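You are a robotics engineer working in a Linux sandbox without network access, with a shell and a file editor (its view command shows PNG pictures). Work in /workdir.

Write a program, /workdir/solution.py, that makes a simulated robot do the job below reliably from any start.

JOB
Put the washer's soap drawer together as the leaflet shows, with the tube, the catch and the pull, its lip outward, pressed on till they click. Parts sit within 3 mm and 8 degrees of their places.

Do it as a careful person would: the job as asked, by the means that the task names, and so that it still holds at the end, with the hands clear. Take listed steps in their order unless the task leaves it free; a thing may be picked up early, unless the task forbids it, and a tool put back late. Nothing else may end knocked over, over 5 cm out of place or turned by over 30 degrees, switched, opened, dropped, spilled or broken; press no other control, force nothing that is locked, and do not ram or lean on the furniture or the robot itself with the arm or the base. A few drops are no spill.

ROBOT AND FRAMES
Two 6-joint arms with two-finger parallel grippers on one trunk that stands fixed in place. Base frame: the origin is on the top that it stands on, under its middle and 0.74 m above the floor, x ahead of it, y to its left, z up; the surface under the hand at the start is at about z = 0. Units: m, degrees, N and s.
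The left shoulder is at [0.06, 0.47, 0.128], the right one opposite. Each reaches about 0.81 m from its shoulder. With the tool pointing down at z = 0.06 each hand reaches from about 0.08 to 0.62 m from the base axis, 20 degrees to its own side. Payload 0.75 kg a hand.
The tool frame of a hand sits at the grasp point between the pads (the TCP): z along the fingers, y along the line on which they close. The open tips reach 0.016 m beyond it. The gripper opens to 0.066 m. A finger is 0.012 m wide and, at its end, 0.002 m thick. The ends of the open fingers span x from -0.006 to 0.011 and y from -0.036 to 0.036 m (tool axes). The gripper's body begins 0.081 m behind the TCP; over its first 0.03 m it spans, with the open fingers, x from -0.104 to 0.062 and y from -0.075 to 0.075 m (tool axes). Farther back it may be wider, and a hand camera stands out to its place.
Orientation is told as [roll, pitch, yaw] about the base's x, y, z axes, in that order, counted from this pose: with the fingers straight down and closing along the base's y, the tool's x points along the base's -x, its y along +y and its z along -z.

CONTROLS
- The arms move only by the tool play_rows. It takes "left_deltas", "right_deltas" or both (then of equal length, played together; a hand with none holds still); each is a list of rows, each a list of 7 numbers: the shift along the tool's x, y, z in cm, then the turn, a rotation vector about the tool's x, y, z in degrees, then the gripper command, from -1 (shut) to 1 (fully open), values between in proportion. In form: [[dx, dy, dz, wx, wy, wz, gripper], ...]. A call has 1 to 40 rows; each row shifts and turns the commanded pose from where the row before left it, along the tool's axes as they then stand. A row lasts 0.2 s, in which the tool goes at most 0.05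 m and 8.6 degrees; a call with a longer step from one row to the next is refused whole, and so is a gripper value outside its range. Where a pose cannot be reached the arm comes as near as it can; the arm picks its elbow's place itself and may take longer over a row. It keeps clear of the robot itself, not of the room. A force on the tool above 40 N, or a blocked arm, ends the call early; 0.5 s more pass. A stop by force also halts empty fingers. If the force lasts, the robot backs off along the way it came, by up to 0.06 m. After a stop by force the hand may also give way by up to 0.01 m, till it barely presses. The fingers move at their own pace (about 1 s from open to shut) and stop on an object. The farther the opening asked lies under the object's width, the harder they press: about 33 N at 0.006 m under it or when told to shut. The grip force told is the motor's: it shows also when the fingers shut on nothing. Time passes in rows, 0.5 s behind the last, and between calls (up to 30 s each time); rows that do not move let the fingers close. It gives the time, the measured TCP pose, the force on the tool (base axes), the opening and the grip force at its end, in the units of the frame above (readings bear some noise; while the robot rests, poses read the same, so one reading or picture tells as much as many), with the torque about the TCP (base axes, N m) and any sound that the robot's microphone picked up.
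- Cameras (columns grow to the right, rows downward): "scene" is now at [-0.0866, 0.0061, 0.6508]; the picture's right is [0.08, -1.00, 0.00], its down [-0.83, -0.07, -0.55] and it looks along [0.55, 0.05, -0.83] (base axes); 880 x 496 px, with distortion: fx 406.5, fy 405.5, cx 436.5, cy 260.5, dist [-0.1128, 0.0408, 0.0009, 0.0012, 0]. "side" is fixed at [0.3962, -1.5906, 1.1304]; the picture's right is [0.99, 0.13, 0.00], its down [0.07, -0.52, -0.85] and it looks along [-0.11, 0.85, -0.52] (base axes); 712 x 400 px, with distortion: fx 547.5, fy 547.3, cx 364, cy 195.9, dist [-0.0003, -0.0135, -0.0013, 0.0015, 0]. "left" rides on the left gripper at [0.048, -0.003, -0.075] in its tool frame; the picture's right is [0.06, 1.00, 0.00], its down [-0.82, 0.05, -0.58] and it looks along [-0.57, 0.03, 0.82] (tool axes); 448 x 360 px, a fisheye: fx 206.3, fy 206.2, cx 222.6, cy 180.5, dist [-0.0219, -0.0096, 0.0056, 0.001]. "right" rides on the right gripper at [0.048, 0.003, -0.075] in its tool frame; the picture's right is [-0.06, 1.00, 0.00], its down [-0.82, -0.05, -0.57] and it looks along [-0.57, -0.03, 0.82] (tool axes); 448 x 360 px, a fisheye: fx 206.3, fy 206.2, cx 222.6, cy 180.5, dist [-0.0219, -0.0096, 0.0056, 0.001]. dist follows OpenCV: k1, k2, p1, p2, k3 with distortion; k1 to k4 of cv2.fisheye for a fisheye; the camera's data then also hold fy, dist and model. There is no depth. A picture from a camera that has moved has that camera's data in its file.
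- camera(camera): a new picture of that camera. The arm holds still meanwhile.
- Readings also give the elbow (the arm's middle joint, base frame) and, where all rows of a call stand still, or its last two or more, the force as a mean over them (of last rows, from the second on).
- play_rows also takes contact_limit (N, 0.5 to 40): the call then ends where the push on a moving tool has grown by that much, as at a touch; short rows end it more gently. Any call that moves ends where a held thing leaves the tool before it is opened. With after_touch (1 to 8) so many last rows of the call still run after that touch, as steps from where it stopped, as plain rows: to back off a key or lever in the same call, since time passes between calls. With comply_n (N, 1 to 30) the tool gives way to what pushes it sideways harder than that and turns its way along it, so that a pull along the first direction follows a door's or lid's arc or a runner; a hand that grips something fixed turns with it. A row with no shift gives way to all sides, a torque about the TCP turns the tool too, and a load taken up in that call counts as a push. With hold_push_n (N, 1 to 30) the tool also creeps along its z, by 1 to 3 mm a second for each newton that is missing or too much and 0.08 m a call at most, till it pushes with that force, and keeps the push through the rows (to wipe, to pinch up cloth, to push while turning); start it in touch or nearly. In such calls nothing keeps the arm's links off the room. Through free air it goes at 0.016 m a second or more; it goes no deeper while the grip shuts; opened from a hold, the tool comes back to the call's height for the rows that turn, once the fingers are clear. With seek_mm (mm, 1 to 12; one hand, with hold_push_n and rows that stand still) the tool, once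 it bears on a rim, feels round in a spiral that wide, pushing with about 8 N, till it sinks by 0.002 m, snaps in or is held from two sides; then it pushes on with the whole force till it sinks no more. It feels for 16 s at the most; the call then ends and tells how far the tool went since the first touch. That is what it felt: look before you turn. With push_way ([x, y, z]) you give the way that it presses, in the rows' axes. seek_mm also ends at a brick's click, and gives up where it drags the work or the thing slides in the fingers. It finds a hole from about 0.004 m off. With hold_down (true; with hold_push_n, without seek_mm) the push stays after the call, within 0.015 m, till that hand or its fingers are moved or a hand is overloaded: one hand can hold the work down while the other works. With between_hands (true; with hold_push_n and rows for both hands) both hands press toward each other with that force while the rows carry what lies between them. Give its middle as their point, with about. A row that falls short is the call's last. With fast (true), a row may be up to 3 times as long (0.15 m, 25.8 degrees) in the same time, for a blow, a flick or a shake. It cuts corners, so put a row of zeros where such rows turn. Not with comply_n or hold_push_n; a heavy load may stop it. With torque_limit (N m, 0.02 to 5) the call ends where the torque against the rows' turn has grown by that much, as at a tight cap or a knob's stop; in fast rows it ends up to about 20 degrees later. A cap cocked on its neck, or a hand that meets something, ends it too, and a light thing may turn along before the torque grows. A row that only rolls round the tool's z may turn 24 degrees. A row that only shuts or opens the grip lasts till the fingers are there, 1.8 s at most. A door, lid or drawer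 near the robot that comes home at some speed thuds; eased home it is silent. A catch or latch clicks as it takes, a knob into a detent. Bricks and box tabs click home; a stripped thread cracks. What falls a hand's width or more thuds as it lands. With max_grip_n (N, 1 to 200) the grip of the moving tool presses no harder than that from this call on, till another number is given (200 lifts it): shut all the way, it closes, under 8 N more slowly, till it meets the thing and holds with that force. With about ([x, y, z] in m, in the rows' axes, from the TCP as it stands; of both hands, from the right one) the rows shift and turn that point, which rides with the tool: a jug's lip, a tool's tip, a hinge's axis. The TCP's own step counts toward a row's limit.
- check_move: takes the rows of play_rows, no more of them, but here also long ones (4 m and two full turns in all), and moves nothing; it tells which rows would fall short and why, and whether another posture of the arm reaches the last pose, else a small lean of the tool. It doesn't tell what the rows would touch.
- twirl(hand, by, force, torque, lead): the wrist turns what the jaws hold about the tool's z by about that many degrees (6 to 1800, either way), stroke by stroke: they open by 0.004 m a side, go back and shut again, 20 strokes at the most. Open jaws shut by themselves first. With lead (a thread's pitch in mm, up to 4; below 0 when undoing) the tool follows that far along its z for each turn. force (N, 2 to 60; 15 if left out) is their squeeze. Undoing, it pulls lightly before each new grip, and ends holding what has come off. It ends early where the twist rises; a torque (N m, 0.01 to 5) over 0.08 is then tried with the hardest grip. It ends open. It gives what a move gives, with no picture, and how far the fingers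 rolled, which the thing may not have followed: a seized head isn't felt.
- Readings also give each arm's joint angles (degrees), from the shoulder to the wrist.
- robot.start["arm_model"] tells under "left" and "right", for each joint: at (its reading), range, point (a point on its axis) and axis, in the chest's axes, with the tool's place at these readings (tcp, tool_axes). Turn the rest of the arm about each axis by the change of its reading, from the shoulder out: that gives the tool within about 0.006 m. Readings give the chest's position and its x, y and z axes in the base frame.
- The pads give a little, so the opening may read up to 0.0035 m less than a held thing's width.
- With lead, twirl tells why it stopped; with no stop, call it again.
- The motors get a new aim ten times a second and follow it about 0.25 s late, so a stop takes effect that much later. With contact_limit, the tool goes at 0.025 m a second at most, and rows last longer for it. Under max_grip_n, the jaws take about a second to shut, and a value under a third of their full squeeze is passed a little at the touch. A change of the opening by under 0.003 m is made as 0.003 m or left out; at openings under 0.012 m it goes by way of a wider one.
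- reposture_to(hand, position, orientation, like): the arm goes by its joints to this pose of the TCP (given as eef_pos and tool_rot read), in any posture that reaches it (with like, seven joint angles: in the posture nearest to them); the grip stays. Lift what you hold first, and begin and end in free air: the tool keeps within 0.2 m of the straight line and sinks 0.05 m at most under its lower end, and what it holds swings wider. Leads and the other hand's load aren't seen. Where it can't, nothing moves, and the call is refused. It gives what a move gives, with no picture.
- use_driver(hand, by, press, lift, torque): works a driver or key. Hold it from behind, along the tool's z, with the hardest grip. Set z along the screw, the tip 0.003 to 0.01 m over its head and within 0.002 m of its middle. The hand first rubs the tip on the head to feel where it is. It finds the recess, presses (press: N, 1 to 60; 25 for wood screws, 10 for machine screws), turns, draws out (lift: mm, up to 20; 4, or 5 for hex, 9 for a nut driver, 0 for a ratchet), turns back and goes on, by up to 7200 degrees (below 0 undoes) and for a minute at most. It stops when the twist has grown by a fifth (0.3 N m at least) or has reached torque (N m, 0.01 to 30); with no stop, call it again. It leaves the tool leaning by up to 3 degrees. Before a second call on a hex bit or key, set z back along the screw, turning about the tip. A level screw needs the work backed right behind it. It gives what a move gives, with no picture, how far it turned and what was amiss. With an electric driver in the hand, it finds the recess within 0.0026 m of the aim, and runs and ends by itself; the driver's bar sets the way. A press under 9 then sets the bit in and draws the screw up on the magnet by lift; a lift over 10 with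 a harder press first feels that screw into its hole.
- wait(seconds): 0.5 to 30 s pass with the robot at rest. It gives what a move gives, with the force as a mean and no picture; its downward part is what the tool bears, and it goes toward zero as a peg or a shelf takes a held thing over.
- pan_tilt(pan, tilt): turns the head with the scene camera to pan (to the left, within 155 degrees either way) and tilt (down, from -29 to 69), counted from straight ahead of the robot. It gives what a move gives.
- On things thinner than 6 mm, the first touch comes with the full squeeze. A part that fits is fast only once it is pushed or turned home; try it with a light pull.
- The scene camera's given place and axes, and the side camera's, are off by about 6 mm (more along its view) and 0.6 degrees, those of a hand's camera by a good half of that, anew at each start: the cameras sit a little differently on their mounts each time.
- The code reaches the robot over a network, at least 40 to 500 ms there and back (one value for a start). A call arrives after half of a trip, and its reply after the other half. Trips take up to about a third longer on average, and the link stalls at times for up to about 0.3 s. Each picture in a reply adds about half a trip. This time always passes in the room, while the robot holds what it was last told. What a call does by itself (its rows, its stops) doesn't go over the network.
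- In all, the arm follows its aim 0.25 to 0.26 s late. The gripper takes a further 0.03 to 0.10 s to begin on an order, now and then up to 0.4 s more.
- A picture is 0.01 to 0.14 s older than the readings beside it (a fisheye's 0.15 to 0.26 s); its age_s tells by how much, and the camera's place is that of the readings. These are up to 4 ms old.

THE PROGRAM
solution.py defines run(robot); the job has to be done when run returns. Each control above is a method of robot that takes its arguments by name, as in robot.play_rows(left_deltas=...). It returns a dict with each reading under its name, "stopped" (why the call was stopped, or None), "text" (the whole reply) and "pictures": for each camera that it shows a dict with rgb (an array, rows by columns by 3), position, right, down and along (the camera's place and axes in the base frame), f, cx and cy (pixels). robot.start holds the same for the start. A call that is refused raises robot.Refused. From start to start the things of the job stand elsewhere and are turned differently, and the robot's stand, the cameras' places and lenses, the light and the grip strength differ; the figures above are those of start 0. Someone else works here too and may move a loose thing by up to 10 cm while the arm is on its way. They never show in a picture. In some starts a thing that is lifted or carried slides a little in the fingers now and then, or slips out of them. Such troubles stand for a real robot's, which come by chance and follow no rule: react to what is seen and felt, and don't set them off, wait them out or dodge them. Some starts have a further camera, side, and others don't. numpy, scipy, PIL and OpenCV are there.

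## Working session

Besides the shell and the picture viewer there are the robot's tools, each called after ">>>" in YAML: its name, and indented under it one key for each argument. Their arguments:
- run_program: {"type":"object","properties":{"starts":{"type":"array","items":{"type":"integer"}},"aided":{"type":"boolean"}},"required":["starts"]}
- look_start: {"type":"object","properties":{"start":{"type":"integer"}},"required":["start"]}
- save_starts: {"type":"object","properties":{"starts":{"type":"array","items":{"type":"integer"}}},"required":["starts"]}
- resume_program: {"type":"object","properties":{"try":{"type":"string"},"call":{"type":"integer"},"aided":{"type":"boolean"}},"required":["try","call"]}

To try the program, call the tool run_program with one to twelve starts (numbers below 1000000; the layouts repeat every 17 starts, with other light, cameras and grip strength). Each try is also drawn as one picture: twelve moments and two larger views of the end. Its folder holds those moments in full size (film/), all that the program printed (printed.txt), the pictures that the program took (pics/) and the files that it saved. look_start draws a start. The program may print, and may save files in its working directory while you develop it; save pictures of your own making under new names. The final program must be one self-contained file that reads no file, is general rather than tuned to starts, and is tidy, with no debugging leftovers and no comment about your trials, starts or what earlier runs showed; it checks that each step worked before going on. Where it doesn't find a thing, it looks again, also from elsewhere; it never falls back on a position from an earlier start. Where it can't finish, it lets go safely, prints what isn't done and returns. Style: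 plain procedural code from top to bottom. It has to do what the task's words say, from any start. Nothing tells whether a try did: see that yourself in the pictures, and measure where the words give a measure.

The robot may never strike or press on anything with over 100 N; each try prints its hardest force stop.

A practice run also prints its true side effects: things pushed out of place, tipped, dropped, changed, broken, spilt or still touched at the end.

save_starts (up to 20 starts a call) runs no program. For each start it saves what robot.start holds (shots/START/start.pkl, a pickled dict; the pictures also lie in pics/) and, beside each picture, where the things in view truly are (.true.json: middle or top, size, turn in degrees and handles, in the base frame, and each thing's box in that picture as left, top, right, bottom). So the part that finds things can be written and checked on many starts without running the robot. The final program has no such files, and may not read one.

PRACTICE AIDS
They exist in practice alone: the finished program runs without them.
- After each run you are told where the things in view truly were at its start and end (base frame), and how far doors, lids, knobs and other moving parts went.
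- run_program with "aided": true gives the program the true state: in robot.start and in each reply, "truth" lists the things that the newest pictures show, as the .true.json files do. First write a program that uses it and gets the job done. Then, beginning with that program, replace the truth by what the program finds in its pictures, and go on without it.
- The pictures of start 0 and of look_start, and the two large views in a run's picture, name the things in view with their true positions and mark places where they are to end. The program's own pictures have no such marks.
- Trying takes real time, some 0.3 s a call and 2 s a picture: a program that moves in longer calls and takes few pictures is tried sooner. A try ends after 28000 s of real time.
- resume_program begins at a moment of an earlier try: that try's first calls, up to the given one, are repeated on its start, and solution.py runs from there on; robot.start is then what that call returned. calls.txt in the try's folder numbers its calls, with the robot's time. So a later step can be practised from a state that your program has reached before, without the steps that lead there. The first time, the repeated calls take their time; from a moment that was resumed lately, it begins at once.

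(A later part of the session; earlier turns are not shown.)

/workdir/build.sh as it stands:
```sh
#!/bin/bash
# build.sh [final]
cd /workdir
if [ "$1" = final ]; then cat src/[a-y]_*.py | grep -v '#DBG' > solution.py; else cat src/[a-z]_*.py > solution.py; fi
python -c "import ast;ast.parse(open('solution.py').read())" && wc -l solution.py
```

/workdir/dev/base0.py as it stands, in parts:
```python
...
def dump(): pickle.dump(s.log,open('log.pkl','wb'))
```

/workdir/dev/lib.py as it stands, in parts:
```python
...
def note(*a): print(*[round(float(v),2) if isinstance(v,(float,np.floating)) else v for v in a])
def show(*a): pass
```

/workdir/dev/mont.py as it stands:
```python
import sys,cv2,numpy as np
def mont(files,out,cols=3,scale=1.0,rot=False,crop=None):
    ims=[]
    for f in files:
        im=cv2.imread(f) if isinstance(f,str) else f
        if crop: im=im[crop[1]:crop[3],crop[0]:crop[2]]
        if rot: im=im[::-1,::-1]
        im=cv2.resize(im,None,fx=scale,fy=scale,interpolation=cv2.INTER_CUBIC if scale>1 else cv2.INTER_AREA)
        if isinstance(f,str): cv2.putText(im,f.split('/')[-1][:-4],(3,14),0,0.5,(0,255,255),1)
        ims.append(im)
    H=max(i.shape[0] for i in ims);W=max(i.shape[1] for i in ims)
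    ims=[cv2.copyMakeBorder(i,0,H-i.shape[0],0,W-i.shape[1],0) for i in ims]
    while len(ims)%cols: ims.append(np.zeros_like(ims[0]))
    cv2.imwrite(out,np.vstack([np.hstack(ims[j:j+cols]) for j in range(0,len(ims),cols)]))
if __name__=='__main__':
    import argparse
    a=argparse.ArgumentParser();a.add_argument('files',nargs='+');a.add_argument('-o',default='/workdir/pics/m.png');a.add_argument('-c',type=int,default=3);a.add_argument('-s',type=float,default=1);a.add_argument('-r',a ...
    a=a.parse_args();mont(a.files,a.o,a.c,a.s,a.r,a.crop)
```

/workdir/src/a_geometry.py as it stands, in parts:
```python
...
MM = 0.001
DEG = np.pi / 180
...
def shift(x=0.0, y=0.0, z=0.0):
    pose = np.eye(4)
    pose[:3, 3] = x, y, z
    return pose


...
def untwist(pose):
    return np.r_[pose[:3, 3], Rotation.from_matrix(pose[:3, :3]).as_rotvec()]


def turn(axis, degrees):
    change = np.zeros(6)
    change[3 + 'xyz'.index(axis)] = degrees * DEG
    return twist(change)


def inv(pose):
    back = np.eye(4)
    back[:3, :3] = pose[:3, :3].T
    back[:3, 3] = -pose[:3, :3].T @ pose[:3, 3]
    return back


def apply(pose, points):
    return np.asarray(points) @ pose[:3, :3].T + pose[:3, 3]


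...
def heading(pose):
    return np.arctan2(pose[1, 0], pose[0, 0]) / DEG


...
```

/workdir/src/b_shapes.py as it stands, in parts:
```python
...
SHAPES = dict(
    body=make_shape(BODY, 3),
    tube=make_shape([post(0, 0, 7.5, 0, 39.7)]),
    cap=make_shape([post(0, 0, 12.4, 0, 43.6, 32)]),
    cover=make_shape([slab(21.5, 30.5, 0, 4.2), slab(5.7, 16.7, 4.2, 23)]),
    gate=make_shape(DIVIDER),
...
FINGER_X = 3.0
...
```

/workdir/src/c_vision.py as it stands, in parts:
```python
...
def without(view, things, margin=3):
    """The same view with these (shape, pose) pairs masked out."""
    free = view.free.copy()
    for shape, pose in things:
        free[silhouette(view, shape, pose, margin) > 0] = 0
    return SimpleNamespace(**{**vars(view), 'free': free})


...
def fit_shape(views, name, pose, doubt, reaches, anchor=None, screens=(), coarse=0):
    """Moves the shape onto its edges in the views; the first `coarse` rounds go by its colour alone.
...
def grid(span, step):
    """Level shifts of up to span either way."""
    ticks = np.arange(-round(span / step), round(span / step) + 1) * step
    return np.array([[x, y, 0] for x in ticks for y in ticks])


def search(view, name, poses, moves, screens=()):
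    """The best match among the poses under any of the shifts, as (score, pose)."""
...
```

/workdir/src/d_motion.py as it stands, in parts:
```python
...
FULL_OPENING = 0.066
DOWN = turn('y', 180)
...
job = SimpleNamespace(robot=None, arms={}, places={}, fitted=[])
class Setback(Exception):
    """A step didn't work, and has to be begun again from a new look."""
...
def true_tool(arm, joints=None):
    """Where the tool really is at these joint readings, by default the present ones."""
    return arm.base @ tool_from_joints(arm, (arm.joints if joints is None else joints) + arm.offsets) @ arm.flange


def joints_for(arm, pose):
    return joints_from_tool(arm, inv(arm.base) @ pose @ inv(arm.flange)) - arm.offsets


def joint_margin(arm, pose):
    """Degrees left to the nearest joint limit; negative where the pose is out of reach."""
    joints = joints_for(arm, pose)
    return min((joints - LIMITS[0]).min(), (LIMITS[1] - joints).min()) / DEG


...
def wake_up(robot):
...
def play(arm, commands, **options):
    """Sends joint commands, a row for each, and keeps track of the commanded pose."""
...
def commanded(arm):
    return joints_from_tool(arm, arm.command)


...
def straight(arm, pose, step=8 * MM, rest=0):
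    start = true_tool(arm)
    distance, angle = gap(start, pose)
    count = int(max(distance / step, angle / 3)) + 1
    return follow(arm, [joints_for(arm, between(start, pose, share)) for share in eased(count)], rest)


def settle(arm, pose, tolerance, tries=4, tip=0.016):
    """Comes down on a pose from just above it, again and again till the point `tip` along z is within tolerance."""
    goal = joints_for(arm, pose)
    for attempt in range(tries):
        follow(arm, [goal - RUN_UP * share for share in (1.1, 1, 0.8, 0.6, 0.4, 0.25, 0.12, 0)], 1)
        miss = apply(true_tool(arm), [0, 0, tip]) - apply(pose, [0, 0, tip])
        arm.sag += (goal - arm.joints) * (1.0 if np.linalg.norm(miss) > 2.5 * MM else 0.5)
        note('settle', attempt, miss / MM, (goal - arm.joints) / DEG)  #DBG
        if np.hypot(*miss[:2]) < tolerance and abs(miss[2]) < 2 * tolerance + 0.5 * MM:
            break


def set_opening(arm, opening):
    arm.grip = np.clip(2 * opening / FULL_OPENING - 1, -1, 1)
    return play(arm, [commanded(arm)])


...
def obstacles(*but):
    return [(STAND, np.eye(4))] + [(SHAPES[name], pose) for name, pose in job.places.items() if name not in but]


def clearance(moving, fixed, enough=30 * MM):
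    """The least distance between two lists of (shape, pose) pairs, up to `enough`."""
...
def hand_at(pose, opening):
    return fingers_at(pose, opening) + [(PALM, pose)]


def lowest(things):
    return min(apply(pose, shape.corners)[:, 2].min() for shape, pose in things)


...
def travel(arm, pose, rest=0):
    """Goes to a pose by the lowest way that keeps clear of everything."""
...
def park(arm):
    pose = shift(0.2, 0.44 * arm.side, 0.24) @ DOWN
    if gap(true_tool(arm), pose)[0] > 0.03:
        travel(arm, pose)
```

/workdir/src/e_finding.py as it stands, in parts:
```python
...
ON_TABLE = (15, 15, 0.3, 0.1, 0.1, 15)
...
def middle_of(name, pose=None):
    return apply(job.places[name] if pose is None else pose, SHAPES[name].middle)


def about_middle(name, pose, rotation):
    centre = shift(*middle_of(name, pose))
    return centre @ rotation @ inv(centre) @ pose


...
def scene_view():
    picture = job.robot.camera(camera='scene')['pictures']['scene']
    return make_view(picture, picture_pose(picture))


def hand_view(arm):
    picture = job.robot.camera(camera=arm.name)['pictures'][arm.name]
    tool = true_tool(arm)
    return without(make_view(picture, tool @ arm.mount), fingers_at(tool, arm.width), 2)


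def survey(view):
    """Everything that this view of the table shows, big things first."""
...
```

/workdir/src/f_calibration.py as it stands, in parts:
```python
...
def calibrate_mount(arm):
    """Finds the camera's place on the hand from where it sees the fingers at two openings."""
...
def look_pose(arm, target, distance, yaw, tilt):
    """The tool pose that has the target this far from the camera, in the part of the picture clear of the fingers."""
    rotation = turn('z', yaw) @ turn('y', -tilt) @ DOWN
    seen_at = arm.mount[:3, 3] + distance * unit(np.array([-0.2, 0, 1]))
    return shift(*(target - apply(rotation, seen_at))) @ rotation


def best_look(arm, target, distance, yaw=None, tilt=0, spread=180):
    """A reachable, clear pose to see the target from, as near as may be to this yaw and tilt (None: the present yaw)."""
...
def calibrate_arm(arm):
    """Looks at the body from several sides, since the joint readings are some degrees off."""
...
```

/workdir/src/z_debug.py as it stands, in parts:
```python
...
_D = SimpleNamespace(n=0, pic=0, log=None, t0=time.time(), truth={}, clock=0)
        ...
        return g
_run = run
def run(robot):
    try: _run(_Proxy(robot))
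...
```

View /workdir/pics/m.png

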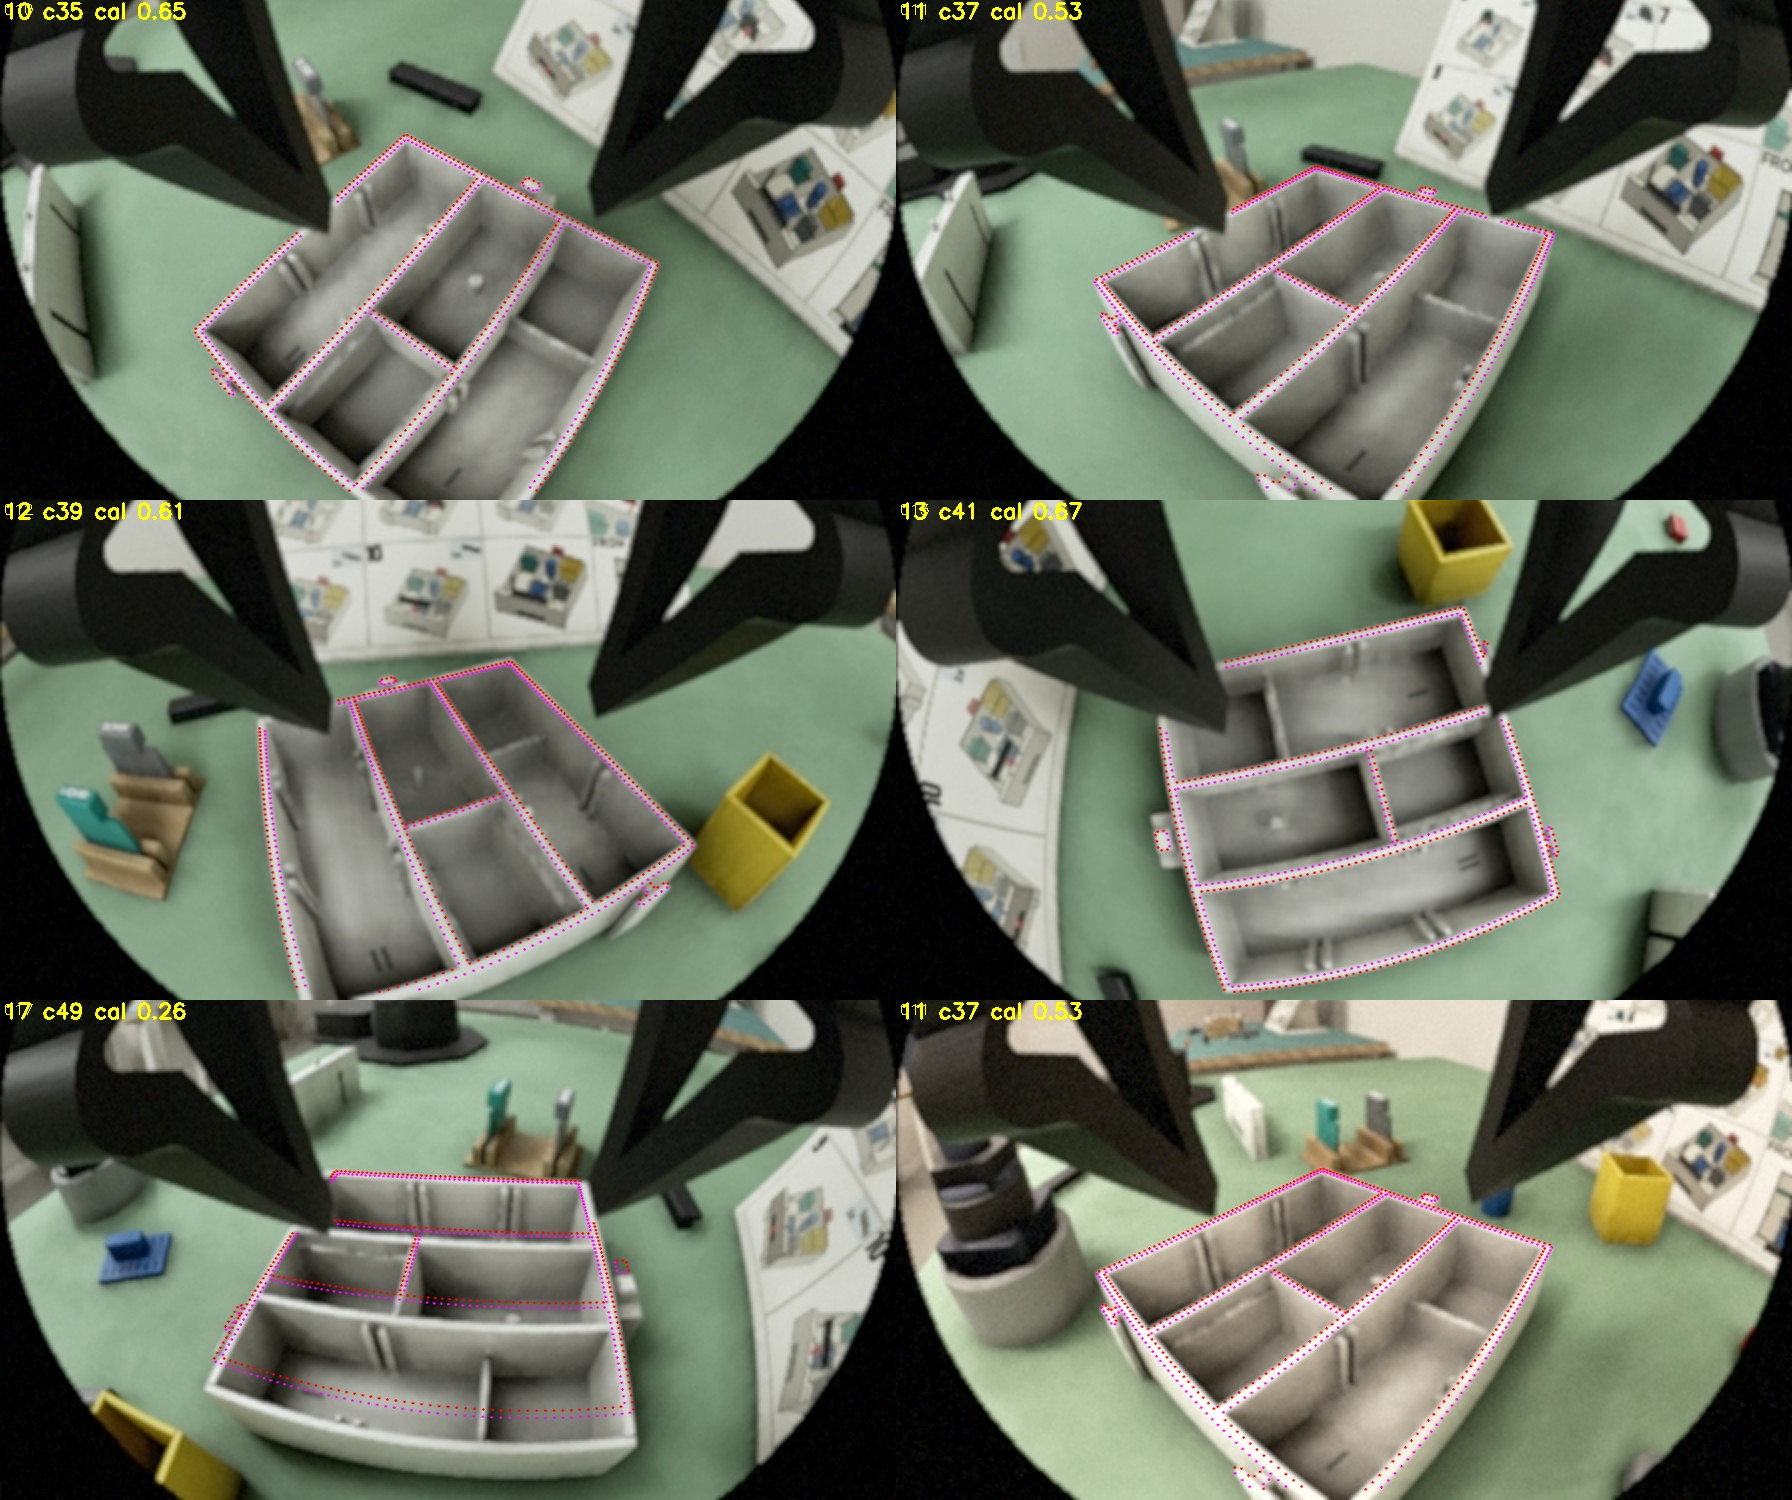

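View /workdir/pics/m0.png

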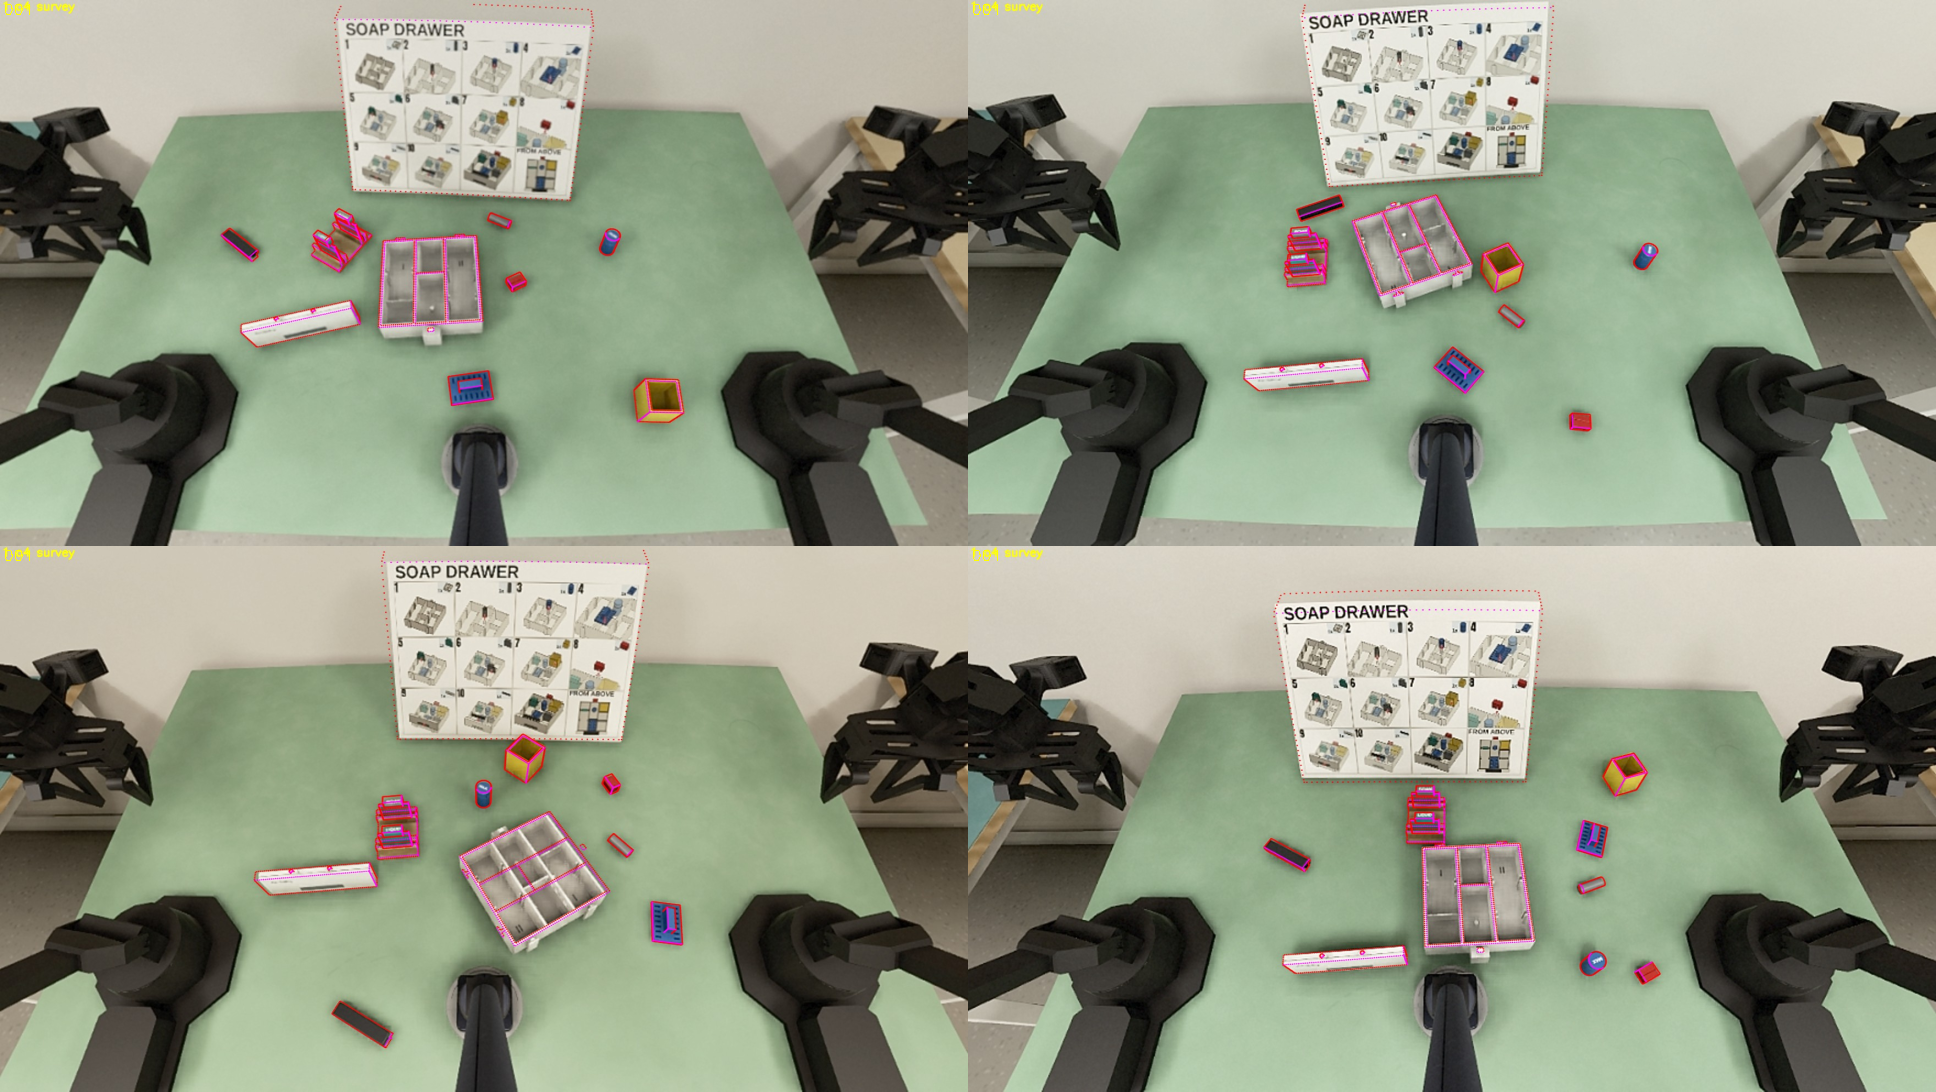

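```bash
cd /workdir; cat > src/g_handling.py <<'EOF'


# ---------------------------------------------------------------- grips and seats

def part(seat, entry, tips, across_x, across_y, turns, clicks=False):
    """seat: its place on the body; entry: how far above that it meets its guide; tips: the height of the
    finger tips on it; across: its width there, if it can be gripped that way; turns: those that leave it the same."""
    return SimpleNamespace(seat=shift(*np.array(seat) * MM), entry=entry * MM, tips=tips * MM,
                           widths=(across_y, across_x), turns=turns, clicks=clicks)


ROUND, SQUARE, OBLONG, KEYED = range(0, 360, 30), (0, 90, 180, 270), (0, 180), (0,)
PARTS = dict(
    tube=part((0, 38, 3), 13.5, 26, 15, 15, ROUND, clicks=True),
    cap=part((0, 38, 3), 39.7, 31, 24.8, 24.8, ROUND),
    cover=part((0, -45.3, 34.5), 9.5, 9, 11.4, 33.4, OBLONG),
    gate=part((-50.4, 35, 3), 41, 44, 29.8, 11.4, OBLONG),
    divider=part((50.4, -20, 3), 41, 44, 29.8, 11.4, OBLONG),
    cup=part((50.4, 52.3, 3), 41, 43.5, 47, 47, SQUARE),
    catch=part((0, 88.5, 34), 10, 11, 25.8, 14.6, OBLONG, clicks=True),
    front=part((0, -88, 0), 40, 45.5, None, 13.8, KEYED),
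    pull=part((0, -88, 56), 7, 7, None, 19.3, KEYED, clicks=True),
)
PINCH = np.array([FINGER_X, 0, 12]) * MM
PLAY = 14 * MM


def pinch_pose(point, yaw, tilt):
    """The tool pose whose finger ends close on this point, along the y axis turned by yaw."""
    return shift(*point) @ turn('z', yaw) @ turn('y', -tilt) @ DOWN @ shift(*-PINCH)


def grips(name):
    """Ways to hold the upright part, each with its width and a cost."""
    spec = PARTS[name]
    point = [0, -2.95 * MM * (name == 'pull'), spec.tips + 4 * MM]
    for yaw in ROUND if spec.turns is ROUND else SQUARE:
        width = spec.widths[yaw // 90 % 2]
        for tilt in (0, 12, -12, 24, -24, 36) if width else ():
            wide = width > min(w for w in spec.widths if w)
            yield SimpleNamespace(pose=pinch_pose(point, yaw, tilt), width=width * MM, cost=(tilt / 14) ** 2 + wide)


def strain(arm, pose):
    """A cost for working at this pose, which grows near the arm's limits and at full stretch."""
    margin = min(joint_margin(arm, shift(z=height) @ pose) for height in (0, 0.07))
    stretch = max(0.0, 48 - joints_for(arm, shift(z=0.04) @ pose)[2] / DEG)
    return np.inf if margin < 4 else (stretch / 11) ** 2 + (max(0.0, 20 - margin) / 10) ** 2


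def seat_of(name, body=None):
    return (job.places['body'] if body is None else body) @ PARTS[name].seat


def plan_fitting(name, arms, pose, body=None, check_room=True):
    """The cheapest arm, grip and turn that take the upright part from this pose to its seat."""
    options, seat = [], seat_of(name, body)
    for arm in arms:
        for grip in grips(name):
            cost = grip.cost + strain(arm, pose @ grip.pose)
            for angle in PARTS[name].turns if cost < np.inf else ():
                end = seat @ turn('z', angle) @ grip.pose
                roll = np.abs(joints_for(arm, end)[5]) + np.abs(joints_for(arm, end)[5] - joints_for(arm, pose @ grip.pose)[5]) / 2
                options.append(SimpleNamespace(arm=arm, grip=grip, angle=angle, end=end, cost=cost + strain(arm, end) + roll / 4))
    for plan in sorted(options, key=lambda option: option.cost):
        if plan.cost == np.inf:
            break
        taking = hand_at(pose @ plan.grip.pose, plan.grip.width + PLAY)
        leaving = hand_at(plan.end, plan.grip.width + 6 * MM)
        if not check_room or (min(lowest(taking), clearance(taking, obstacles(name))) > 2 * MM
                              and clearance(leaving, obstacles(name)) > 0.5 * MM):
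            return plan
    return None


# ---------------------------------------------------------------- picking up

def screens_for(name):
    return [(SHAPES[other], pose) for other, pose in job.places.items()
            if other != name and np.linalg.norm(middle_of(other) - middle_of(name)) < 0.15]


def sight(arm, name, earlier=(), span=0.03):
    """Looks for a thing near where it should be, and corrects its place."""
    view, pose, screens = hand_view(arm), job.places[name], screens_for(name)
    angles = (0, -6, 6, -12, 12) if span > 0.01 else (0,)
    score, pose = search(view, name, [about_middle(name, pose, turn('z', angle)) for angle in angles], grid(span, 2 * MM), screens)
    pose = fit_shape([view], name, pose, ON_TABLE, (6, 4), screens=screens, coarse=2)[0]
    lean = 3 if name in ('gate', 'divider') else 0.4
    pose, found = fit_shape([*earlier, view], name, pose, (5, 5, 3 if earlier else 0.3, lean, lean, 8), (4, 3, 2, 2), screens=screens)
    show(view, [(name, pose)], f'sight {name} {score:.2f} {found:.2f}')  #DBG
    note('sight', name, (pose - job.places[name])[:3, 3] / MM, pose[:3, 3] / MM, heading(pose))  #DBG
    if score < 0.35:
        raise Setback(f'the {name} is not where it was')
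    job.places[name] = pose
    return view


def check_hold(arm, doubt=(1.5, 2.5, 0.5, 1.5, 3, 5)):
    """Measures how the load sits in the fingers, and gives the view."""
    view, tool = hand_view(arm), true_tool(arm)
    pose, found = fit_shape([view], arm.load, tool @ arm.hold, doubt, (6, 4, 3, 2, 2), anchor=tool @ shift(*PINCH), coarse=1)
    show(view, [(arm.load, pose)], f'hold {arm.load} {found:.2f}')  #DBG
    note('hold', arm.load, untwist(shift(*-PINCH) @ inv(tool) @ pose @ inv(arm.hold) @ shift(*PINCH)) / np.repeat([MM, DEG], 3), arm.width / MM)  #DBG
    arm.hold = inv(tool) @ pose
    return view


def pick(arm, name, grip):
    """Measures the thing from two sides, grips it and lifts it."""
    arm.grip = 1.0
    yaw = heading(job.places[name] @ grip.pose @ DOWN)
    aside = min((yaw + 90, yaw - 90), key=lambda angle: abs(joints_for(arm, look_pose(arm, middle_of(name), 0.16, angle, 10))[5]))
    travel(arm, best_look(arm, middle_of(name), 0.16, aside, 10), 2)
    first = sight(arm, name)
    travel(arm, shift(z=0.032) @ job.places[name] @ grip.pose, 2)
    sight(arm, name, [first], 0.006)
    set_opening(arm, grip.width + PLAY)
    pose = job.places[name] @ grip.pose
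    settle(arm, shift(z=0.018) @ pose, 2 * MM, 2)
    straight(arm, shift(z=0.005) @ pose, 5 * MM)
    settle(arm, pose, 0.9 * MM, 3)
    before = true_tool(arm)
    set_opening(arm, 0)
    play(arm, [commanded(arm)])
    note('gripped', arm.width / MM, grip.width / MM, untwist(inv(before) @ true_tool(arm)) / np.repeat([MM, DEG], 3))  #DBG
    if abs(arm.width - grip.width) > 5 * MM:
        raise Setback(f'the fingers missed the {name}')
    arm.load, arm.hold = name, inv(true_tool(arm)) @ job.places[name]
    arm.hold[1, 3] = inv(grip.pose)[1, 3]
    check_hold(arm)
    straight(arm, shift(z=0.03) @ true_tool(arm), rest=1)
    check_hold(arm)


# ---------------------------------------------------------------- putting in

def sight_body(arm, view):
    screens = [(SHAPES[name], job.places[name]) for name in job.fitted]
    if arm.load:
        view = without(view, [(SHAPES[arm.load], true_tool(arm) @ arm.hold)], 4)
    pose, found = fit_shape([view], 'body', job.places['body'], (4, 4, 1.5, 0.5, 0.5, 2), (7, 5, 3, 2, 2), screens=screens)
    show(view, [('body', pose)], f'body {found:.2f}')  #DBG
    note('body', untwist(inv(job.places['body']) @ pose) / np.repeat([MM, DEG], 3), found)  #DBG
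    change = pose @ inv(job.places['body'])
    for name in ['body', *job.fitted]:
        job.places[name] = change @ job.places[name]


def put_in(arm, name, angle):
    spec = PARTS[name]

    def tool_at(height):
        return seat_of(name) @ shift(z=height) @ turn('z', angle) @ inv(arm.hold)

    def offset():
        return untwist(inv(seat_of(name)) @ true_tool(arm) @ arm.hold @ turn('z', -angle)) / np.repeat([MM, DEG], 3)

    tip = (arm.hold[:3, 3])
    travel(arm, tool_at(max(spec.entry + 0.02, 0.064 - spec.seat[2, 3])), 2)
    sight_body(arm, check_hold(arm))
    straight(arm, tool_at(spec.entry + 0.012))
    settle(arm, tool_at(spec.entry + 0.006), 1.5 * MM, 2, tip)
    sight_body(arm, check_hold(arm))
    settle(arm, tool_at(spec.entry + 0.003), 0.6 * MM, 4, tip)
    note('hover', offset())  #DBG
    check_hold(arm)
    straight(arm, tool_at(spec.entry - 0.006), 2 * MM, 1)
    note('peck', offset(), arm.force)  #DBG
    check_hold(arm)
    reply = play(arm, [commanded(arm)] * 3, hold_push_n=12, seek_mm=4)
    arm.command = arm.reading
    note('seek', offset(), arm.force, reply['text'])  #DBG
    sight_body(arm, check_hold(arm))
    set_opening(arm, arm.width + 8 * MM)
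    job.places[name] = true_tool(arm) @ arm.hold
    arm.load = None
    job.fitted.append(name)
    straight(arm, shift(z=0.035) @ true_tool(arm))
    set_opening(arm, FULL_OPENING)
    sight(arm, name, span=0.006)
EOF
python - <<'EOF'
import re
p='/workdir/src/d_motion.py'; s=open(p).read()
s=s.replace("def settle(arm, pose, tolerance, tries=4, tip=0.016):","def settle(arm, pose, tolerance, tries=4, tip=(0, 0, 0.016)):")
s=s.replace("till the point `tip` along z is within tolerance","till the tool's point `tip` is within tolerance")
s=s.replace("apply(true_tool(arm), [0, 0, tip]) - apply(pose, [0, 0, tip])","apply(true_tool(arm), tip) - apply(pose, tip)")
open(p,'w').write(s)
p='/workdir/src/z_debug.py'; s=open(p).read()
s=s.replace("_run = run\n","""def checkpoint(tag):
    os.makedirs('ck', exist_ok=True); note('CHECKPOINT', _D.n, tag)
    pickle.dump({k: v for k, v in vars(job).items() if k != 'robot'}, open(f'ck/{_D.n:04d}.pkl', 'wb'))
def resumed(robot):
    if robot.start['clock'] == 0: return False
    name, n = open('/workdir/dev/resume.txt').read().split()[:2]
    vars(job).update(pickle.load(open(f'/workdir/runs/{name}/ck/{int(n):04d}.pkl', 'rb'))); job.robot = robot; _D.n = int(n)
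    return True
_run = run
""")
open(p,'w').write(s)
EOF
cat > src/y_task.py <<'EOF'


def prepare(robot):
    wake_up(robot)
    for arm in job.arms.values():
        park(arm)
    robot.pan_tilt(pan=0, tilt=60)
    view = scene_view()
    job.places = survey(view)
    show(view, list(job.places.items()), 'survey')  #DBG
    for arm in job.arms.values():
        calibrate_mount(arm)
        calibrate_arm(arm)
        park(arm)


def run(robot):
    if not resumed(robot):
        prepare(robot)
    for name in ('cover', 'divider', 'cup', 'front'):
        checkpoint(name)
        plan = plan_fitting(name, job.arms.values(), job.places[name])
        if plan is None:
            note('NO PLAN', name)
            continue
        note('PLAN', name, plan.arm.name, plan.cost, plan.grip.cost, plan.angle)
        pick(plan.arm, name, plan.grip)
        put_in(plan.arm, name, plan.angle)
        park(plan.arm)
EOF
./build.sh; cat > dev/t.py <<'EOF'
exec(open('dev/lib.py').read())
d=pickle.load(open('runs/009_start5/raw/0049.pkl','rb')); job.arms=d['arms']; job.places=d['places']
for n in ('cap','cover','gate','divider','cup','front','pull'):
    t0=time.time(); p=plan_fitting(n,job.arms.values(),job.places[n]); print(n,p and (p.arm.name,p.cost,p.grip.cost,p.angle),time.time()-t0)
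EOF
python dev/t.py; cat runs/009_start5/calls.txt | head -8
```

```text
1094 solution.py
cap ('right', np.float64(0.08752813843421506), 0.0, 270) 0.6109724044799805
cover ('right', np.float64(0.2902982005190644), 0.0, 0) 0.059755563735961914
gate ('left', np.float64(0.8064112073129569), 0.7346938775510203, 0) 0.07556414604187012
divider ('left', np.float64(0.0856279830081002), 0.0, 0) 0.06644463539123535
cup ('right', np.float64(0.36564773043224186), 0.0, 0) 0.0864264965057373
front ('left', np.float64(0.6110020341191891), 0.0, 0) 0.020023822784423828
pull ('left', np.float64(0.9689572404898854), 0.7346938775510203, 0) 0.024071455001831055
1 2.5 s play_rows
2 4.7 s play_rows
3 5.8 s pan_tilt
4 5.9 s camera
5 16.2 s play_rows
6 17.0 s play_rows
7 17.1 s camera
8 18.6 s play_rows
```

>>> run_program:
  starts: [5]
  aided: true

```text
start 5: the program ran to its end; ended at 107 s after 52 calls; force stops 0; side effects: none; picture: runs/010_start5/film.png
truly, at the start (base frame, m): soap drawer body middle [0.154, -0.039, 0.022], turned 93.0 degrees; siphon cap middle [0.053, -0.205, 0.022], turned 111.0 degrees; softener cover middle [0.271, -0.247, 0.012], turned -110.0 degrees; liquid gate middle [0.283, 0.039, 0.033], turned -90.0 degrees; soak divider middle [0.336, 0.039, 0.033], turned -90.0 degrees; bleach cup middle [0.392, -0.321, 0.027], turned -67.0 degrees; drawer front middle [0.059, 0.146, 0.032], turned -85.0 degrees; siphon tube middle [0.182, -0.226, 0.008], turned 109.0 degrees; release catch middle [0.04, -0.289, 0.008], turned -68.0 degrees; drawer pull middle [0.241, 0.275, 0.007], turned -117.0 degrees; soap drawer leaflet middle [0.5, 0.067, 0.133], turned -91.0 degrees
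truly, at the end (base frame, m): soap drawer body middle [0.182, -0.096, 0.022], turned 94.0 degrees; siphon cap middle [0.053, -0.205, 0.022], turned 111.0 degrees; softener cover middle [0.271, -0.247, 0.012], turned -110.0 degrees; liquid gate middle [0.283, 0.039, 0.033], turned -90.0 degrees; soak divider middle [0.336, 0.039, 0.033], turned -90.0 degrees; bleach cup middle [0.392, -0.321, 0.027], turned -67.0 degrees; drawer front middle [0.059, 0.146, 0.032], turned -85.0 degrees; siphon tube middle [0.182, -0.226, 0.008], turned 109.0 degrees; release catch middle [0.04, -0.289, 0.008], turned -68.0 degrees; drawer pull middle [0.241, 0.275, 0.007], turned -117.0 degrees; divider holder middle [0.31, 0.039, 0.011], turned -90.0 degrees; soap drawer leaflet middle [0.5, 0.067, 0.133], turned -91.0 degrees
Traceback (most recent call last):
  File "solution.py", line 1092, in run
    try: _run(_Proxy(robot))
         ~~~~^^^^^^^^^^^^^^^
  File "solution.py", line 1045, in run
    pick(plan.arm, name, plan.grip)
    ~~~~^^^^^^^^^^^^^^^^^^^^^^^^^^^
  File "solution.py", line 952, in pick
    first = sight(arm, name)
  File "solution.py", line 931, in sight
    raise Setback(f'the {name} is not where it was')
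<run_path>.Setback: the cover is not where it was

real 99 cpu 15 calls 52
```

```bash
cd /workdir; tail -22 runs/010_start5/notes.txt | cut -c1-220; ls runs/010_start5/shown | tail -2; python - <<'EOF'
import pickle,glob
for f in sorted(glob.glob('/workdir/runs/010_start5/raw/*.pkl'))[-4:]:
    d=pickle.load(open(f,'rb')); print(f[-8:],d['truth']['soap drawer body']['centre'])
EOF
python dev/mont.py $(ls runs/010_start5/shown/*.jpg | tail -2) -c 2
```

```text
[49 96s] quarters [np.float64(0.62)]
[49 96s] shown 17 cal 0.62
[49 96s] calibration right [  1.27   0.57  -0.05  -4.74  -1.56   3.43   0.21   0.45  -0.75   0.08   0.05   0.06 -38.29  58.92   1.36   1.77] [1.84 1.45 1.08 2.47 3.44 0.56 2.19 1.34]
[49 96s] travel right [ 200. -440.  240.] room 30.00 20.00 0 24
[50 103s] CHECKPOINT 50 cover
[50 103s] PLAN cover right 0.27 0.00 0
[50 103s] travel right [ 273.17 -253.84   96.26] room 30.00 20.00 0 13
[52 106s] shown 18 sight cover 0.01 0.20
[52 106s] sight cover [17.65 37.75  0.  ] [ 288.53 -212.82    0.01] 64.43
[52 106s] Traceback (most recent call last):
  File "solution.py", line 1092, in run
    try: _run(_Proxy(robot))
         ~~~~^^^^^^^^^^^^^^^
  File "solution.py", line 1045, in run
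    pick(plan.arm, name, plan.grip)
    ~~~~^^^^^^^^^^^^^^^^^^^^^^^^^^^
  File "solution.py", line 952, in pick
    first = sight(arm, name)
  File "solution.py", line 931, in sight
    raise Setback(f'the {name} is not where it was')
<run_path>.Setback: the cover is not where it was

017.jpg
018.jpg
0045.pkl [0.182, -0.096, 0.022]
0047.pkl [0.182, -0.096, 0.022]
0049.pkl [0.182, -0.096, 0.022]
0052.pkl [0.182, -0.096, 0.022]
```

View /workdir/pics/m.png

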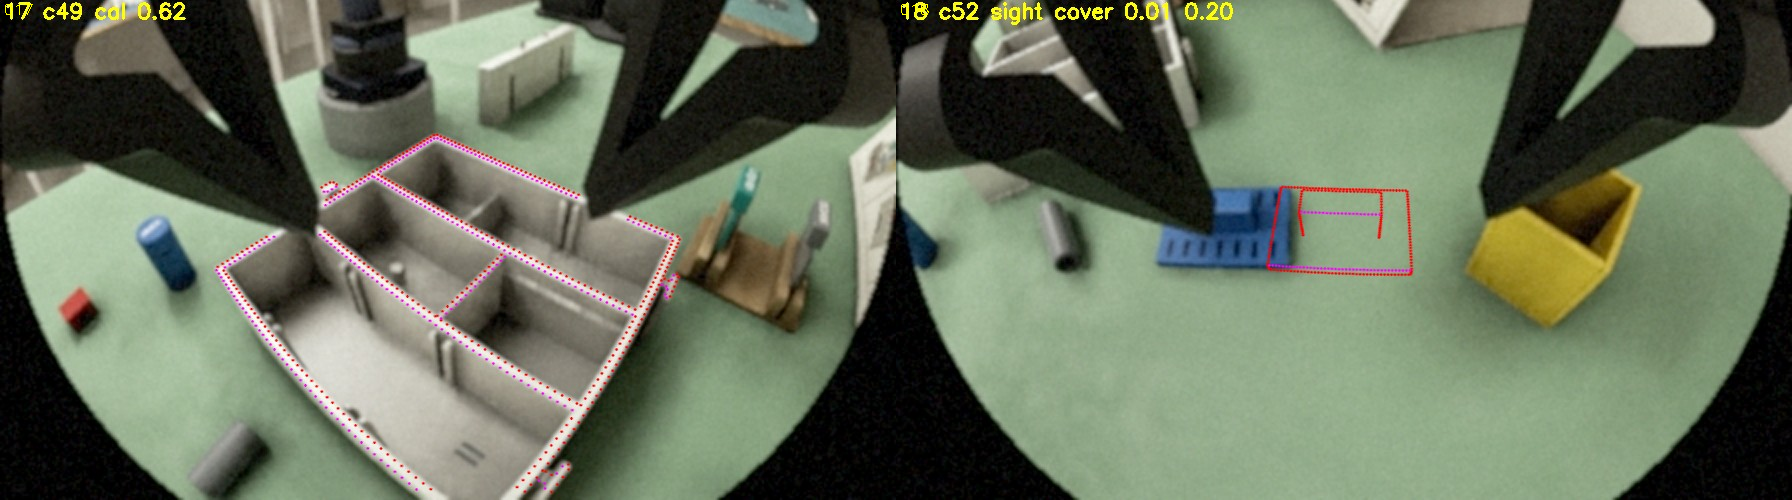

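```bash
cd /workdir; python - <<'EOF'
import pickle,glob
for r in ('009','010'):
  print([(f[-8:-4],pickle.load(open(f,'rb'))['truth']['soap drawer body']['centre'][:2]) for f in sorted(glob.glob(f'/workdir/runs/{r}_start5/raw/*.pkl'))])
EOF
grep -E "travel|shown" runs/010_start5/notes.txt | cut -c1-120 | head -24; grep -E "travel" runs/009_start5/notes.txt | cut -c1-120 | head -12
```

```text
[('0004', [0.154, -0.039]), ('0007', [0.154, -0.039]), ('0010', [0.154, -0.039]), ('0012', [0.154, -0.039]), ('0014', [0.154, -0.039]), ('0016', [0.154, -0.039]), ('0018', [0.154, -0.039]), ('0020', [0.154, -0.039]), ('0022', [0.154, -0.039]), ('0024', [0.154, -0.039]), ('0026', [0.154, -0.039]), ('0030', [0.154, -0.039]), ('0033', [0.154, -0.039]), ('0035', [0.154, -0.039]), ('0037', [0.154, -0.039]), ('0039', [0.154, -0.039]), ('0041', [0.154, -0.039]), ('0043', [0.154, -0.039]), ('0045', [0.154, -0.039]), ('0047', [0.154, -0.039]), ('0049', [0.154, -0.039])]
[('0004', [0.154, -0.039]), ('0007', [0.154, -0.039]), ('0010', [0.154, -0.039]), ('0012', [0.154, -0.039]), ('0014', [0.154, -0.039]), ('0016', [0.182, -0.096]), ('0018', [0.182, -0.096]), ('0020', [0.182, -0.096]), ('0022', [0.182, -0.096]), ('0024', [0.182, -0.096]), ('0026', [0.182, -0.096]), ('0030', [0.182, -0.096]), ('0033', [0.182, -0.096]), ('0035', [0.182, -0.096]), ('0037', [0.182, -0.096]), ('0039', [0.182, -0.096]), ('0041', [0.182, -0.096]), ('0043', [0.182, -0.096]), ('0045', [0.182, -0.096]), ('0047', [0.182, -0.096]), ('0049', [0.182, -0.096]), ('0052', [0.182, -0.096])]
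[0 0s] travel left [200. 440. 240.] room 30.00 20.00 0 9
[1 2s] travel right [ 200. -440.  240.] room 30.00 20.00 0 8
[4 6s] shown 1 survey
[10 18s] travel left [151.25 -31.82 136.87] room 30.00 20.00 0 19
[12 23s] shown 2 cal 0.81
[12 23s] travel left [142.54  15.04 122.57] room 30.00 20.00 0 9
[14 26s] shown 3 cal 0.74
[14 26s] travel left [180.61 -18.06 130.79] room 30.00 20.00 0 15
[16 31s] shown 4 cal 0.26
[16 31s] travel left [138.13 -41.33 136.59] room 30.00 20.00 0 11
[18 34s] shown 5 cal 0.26
[18 34s] travel left [132.27 -66.46 132.83] room 26.27 20.00 0 15
[20 39s] shown 6 cal 0.22
[20 39s] travel left [178.7  -53.55 132.83] room 30.00 20.00 0 23
[22 45s] shown 7 cal 0.12
[22 45s] travel left [158.69 -32.24 136.59] room 30.00 20.00 0 14
[24 49s] shown 8 cal 0.38
[24 49s] travel left [133.66 -31.8  135.7 ] room 30.00 20.00 0 10
[26 52s] shown 9 cal 0.18
[26 52s] travel left [200. 440. 240.] room 30.00 20.00 0 19
[33 62s] travel right [149.61 -57.69 144.17] room 30.00 20.00 0 16
[35 66s] shown 10 cal 0.62
[35 66s] travel right [ 138.86 -106.69  125.62] room 23.76 16.97 0 8
[37 69s] shown 11 cal 0.64
[0 0s] travel left [200. 440. 240.] room 30.00 20.00 0 9
[1 2s] travel right [ 200. -440.  240.] room 30.00 20.00 0 8
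[10 19s] travel left [151.2  -31.83 136.88] room 30.00 20.00 0 19
[12 24s] travel left [142.5   15.03 122.57] room 30.00 20.00 0 9
[14 28s] travel left [180.57 -18.06 130.79] room 30.00 20.00 0 15
[16 32s] travel left [138.09 -41.33 136.6 ] room 30.00 20.00 0 11
[18 36s] travel left [132.22 -66.46 132.84] room 26.39 20.00 0 15
[20 40s] travel left [178.65 -53.56 132.84] room 30.00 20.00 0 23
[22 46s] travel left [158.64 -32.25 136.6 ] room 30.00 20.00 0 14
[24 51s] travel left [133.61 -31.8  135.71] room 30.00 20.00 0 10
[26 54s] travel left [200. 440. 240.] room 30.00 20.00 0 19
[33 64s] travel right [149.56 -57.71 144.17] room 30.00 20.00 0 16
```

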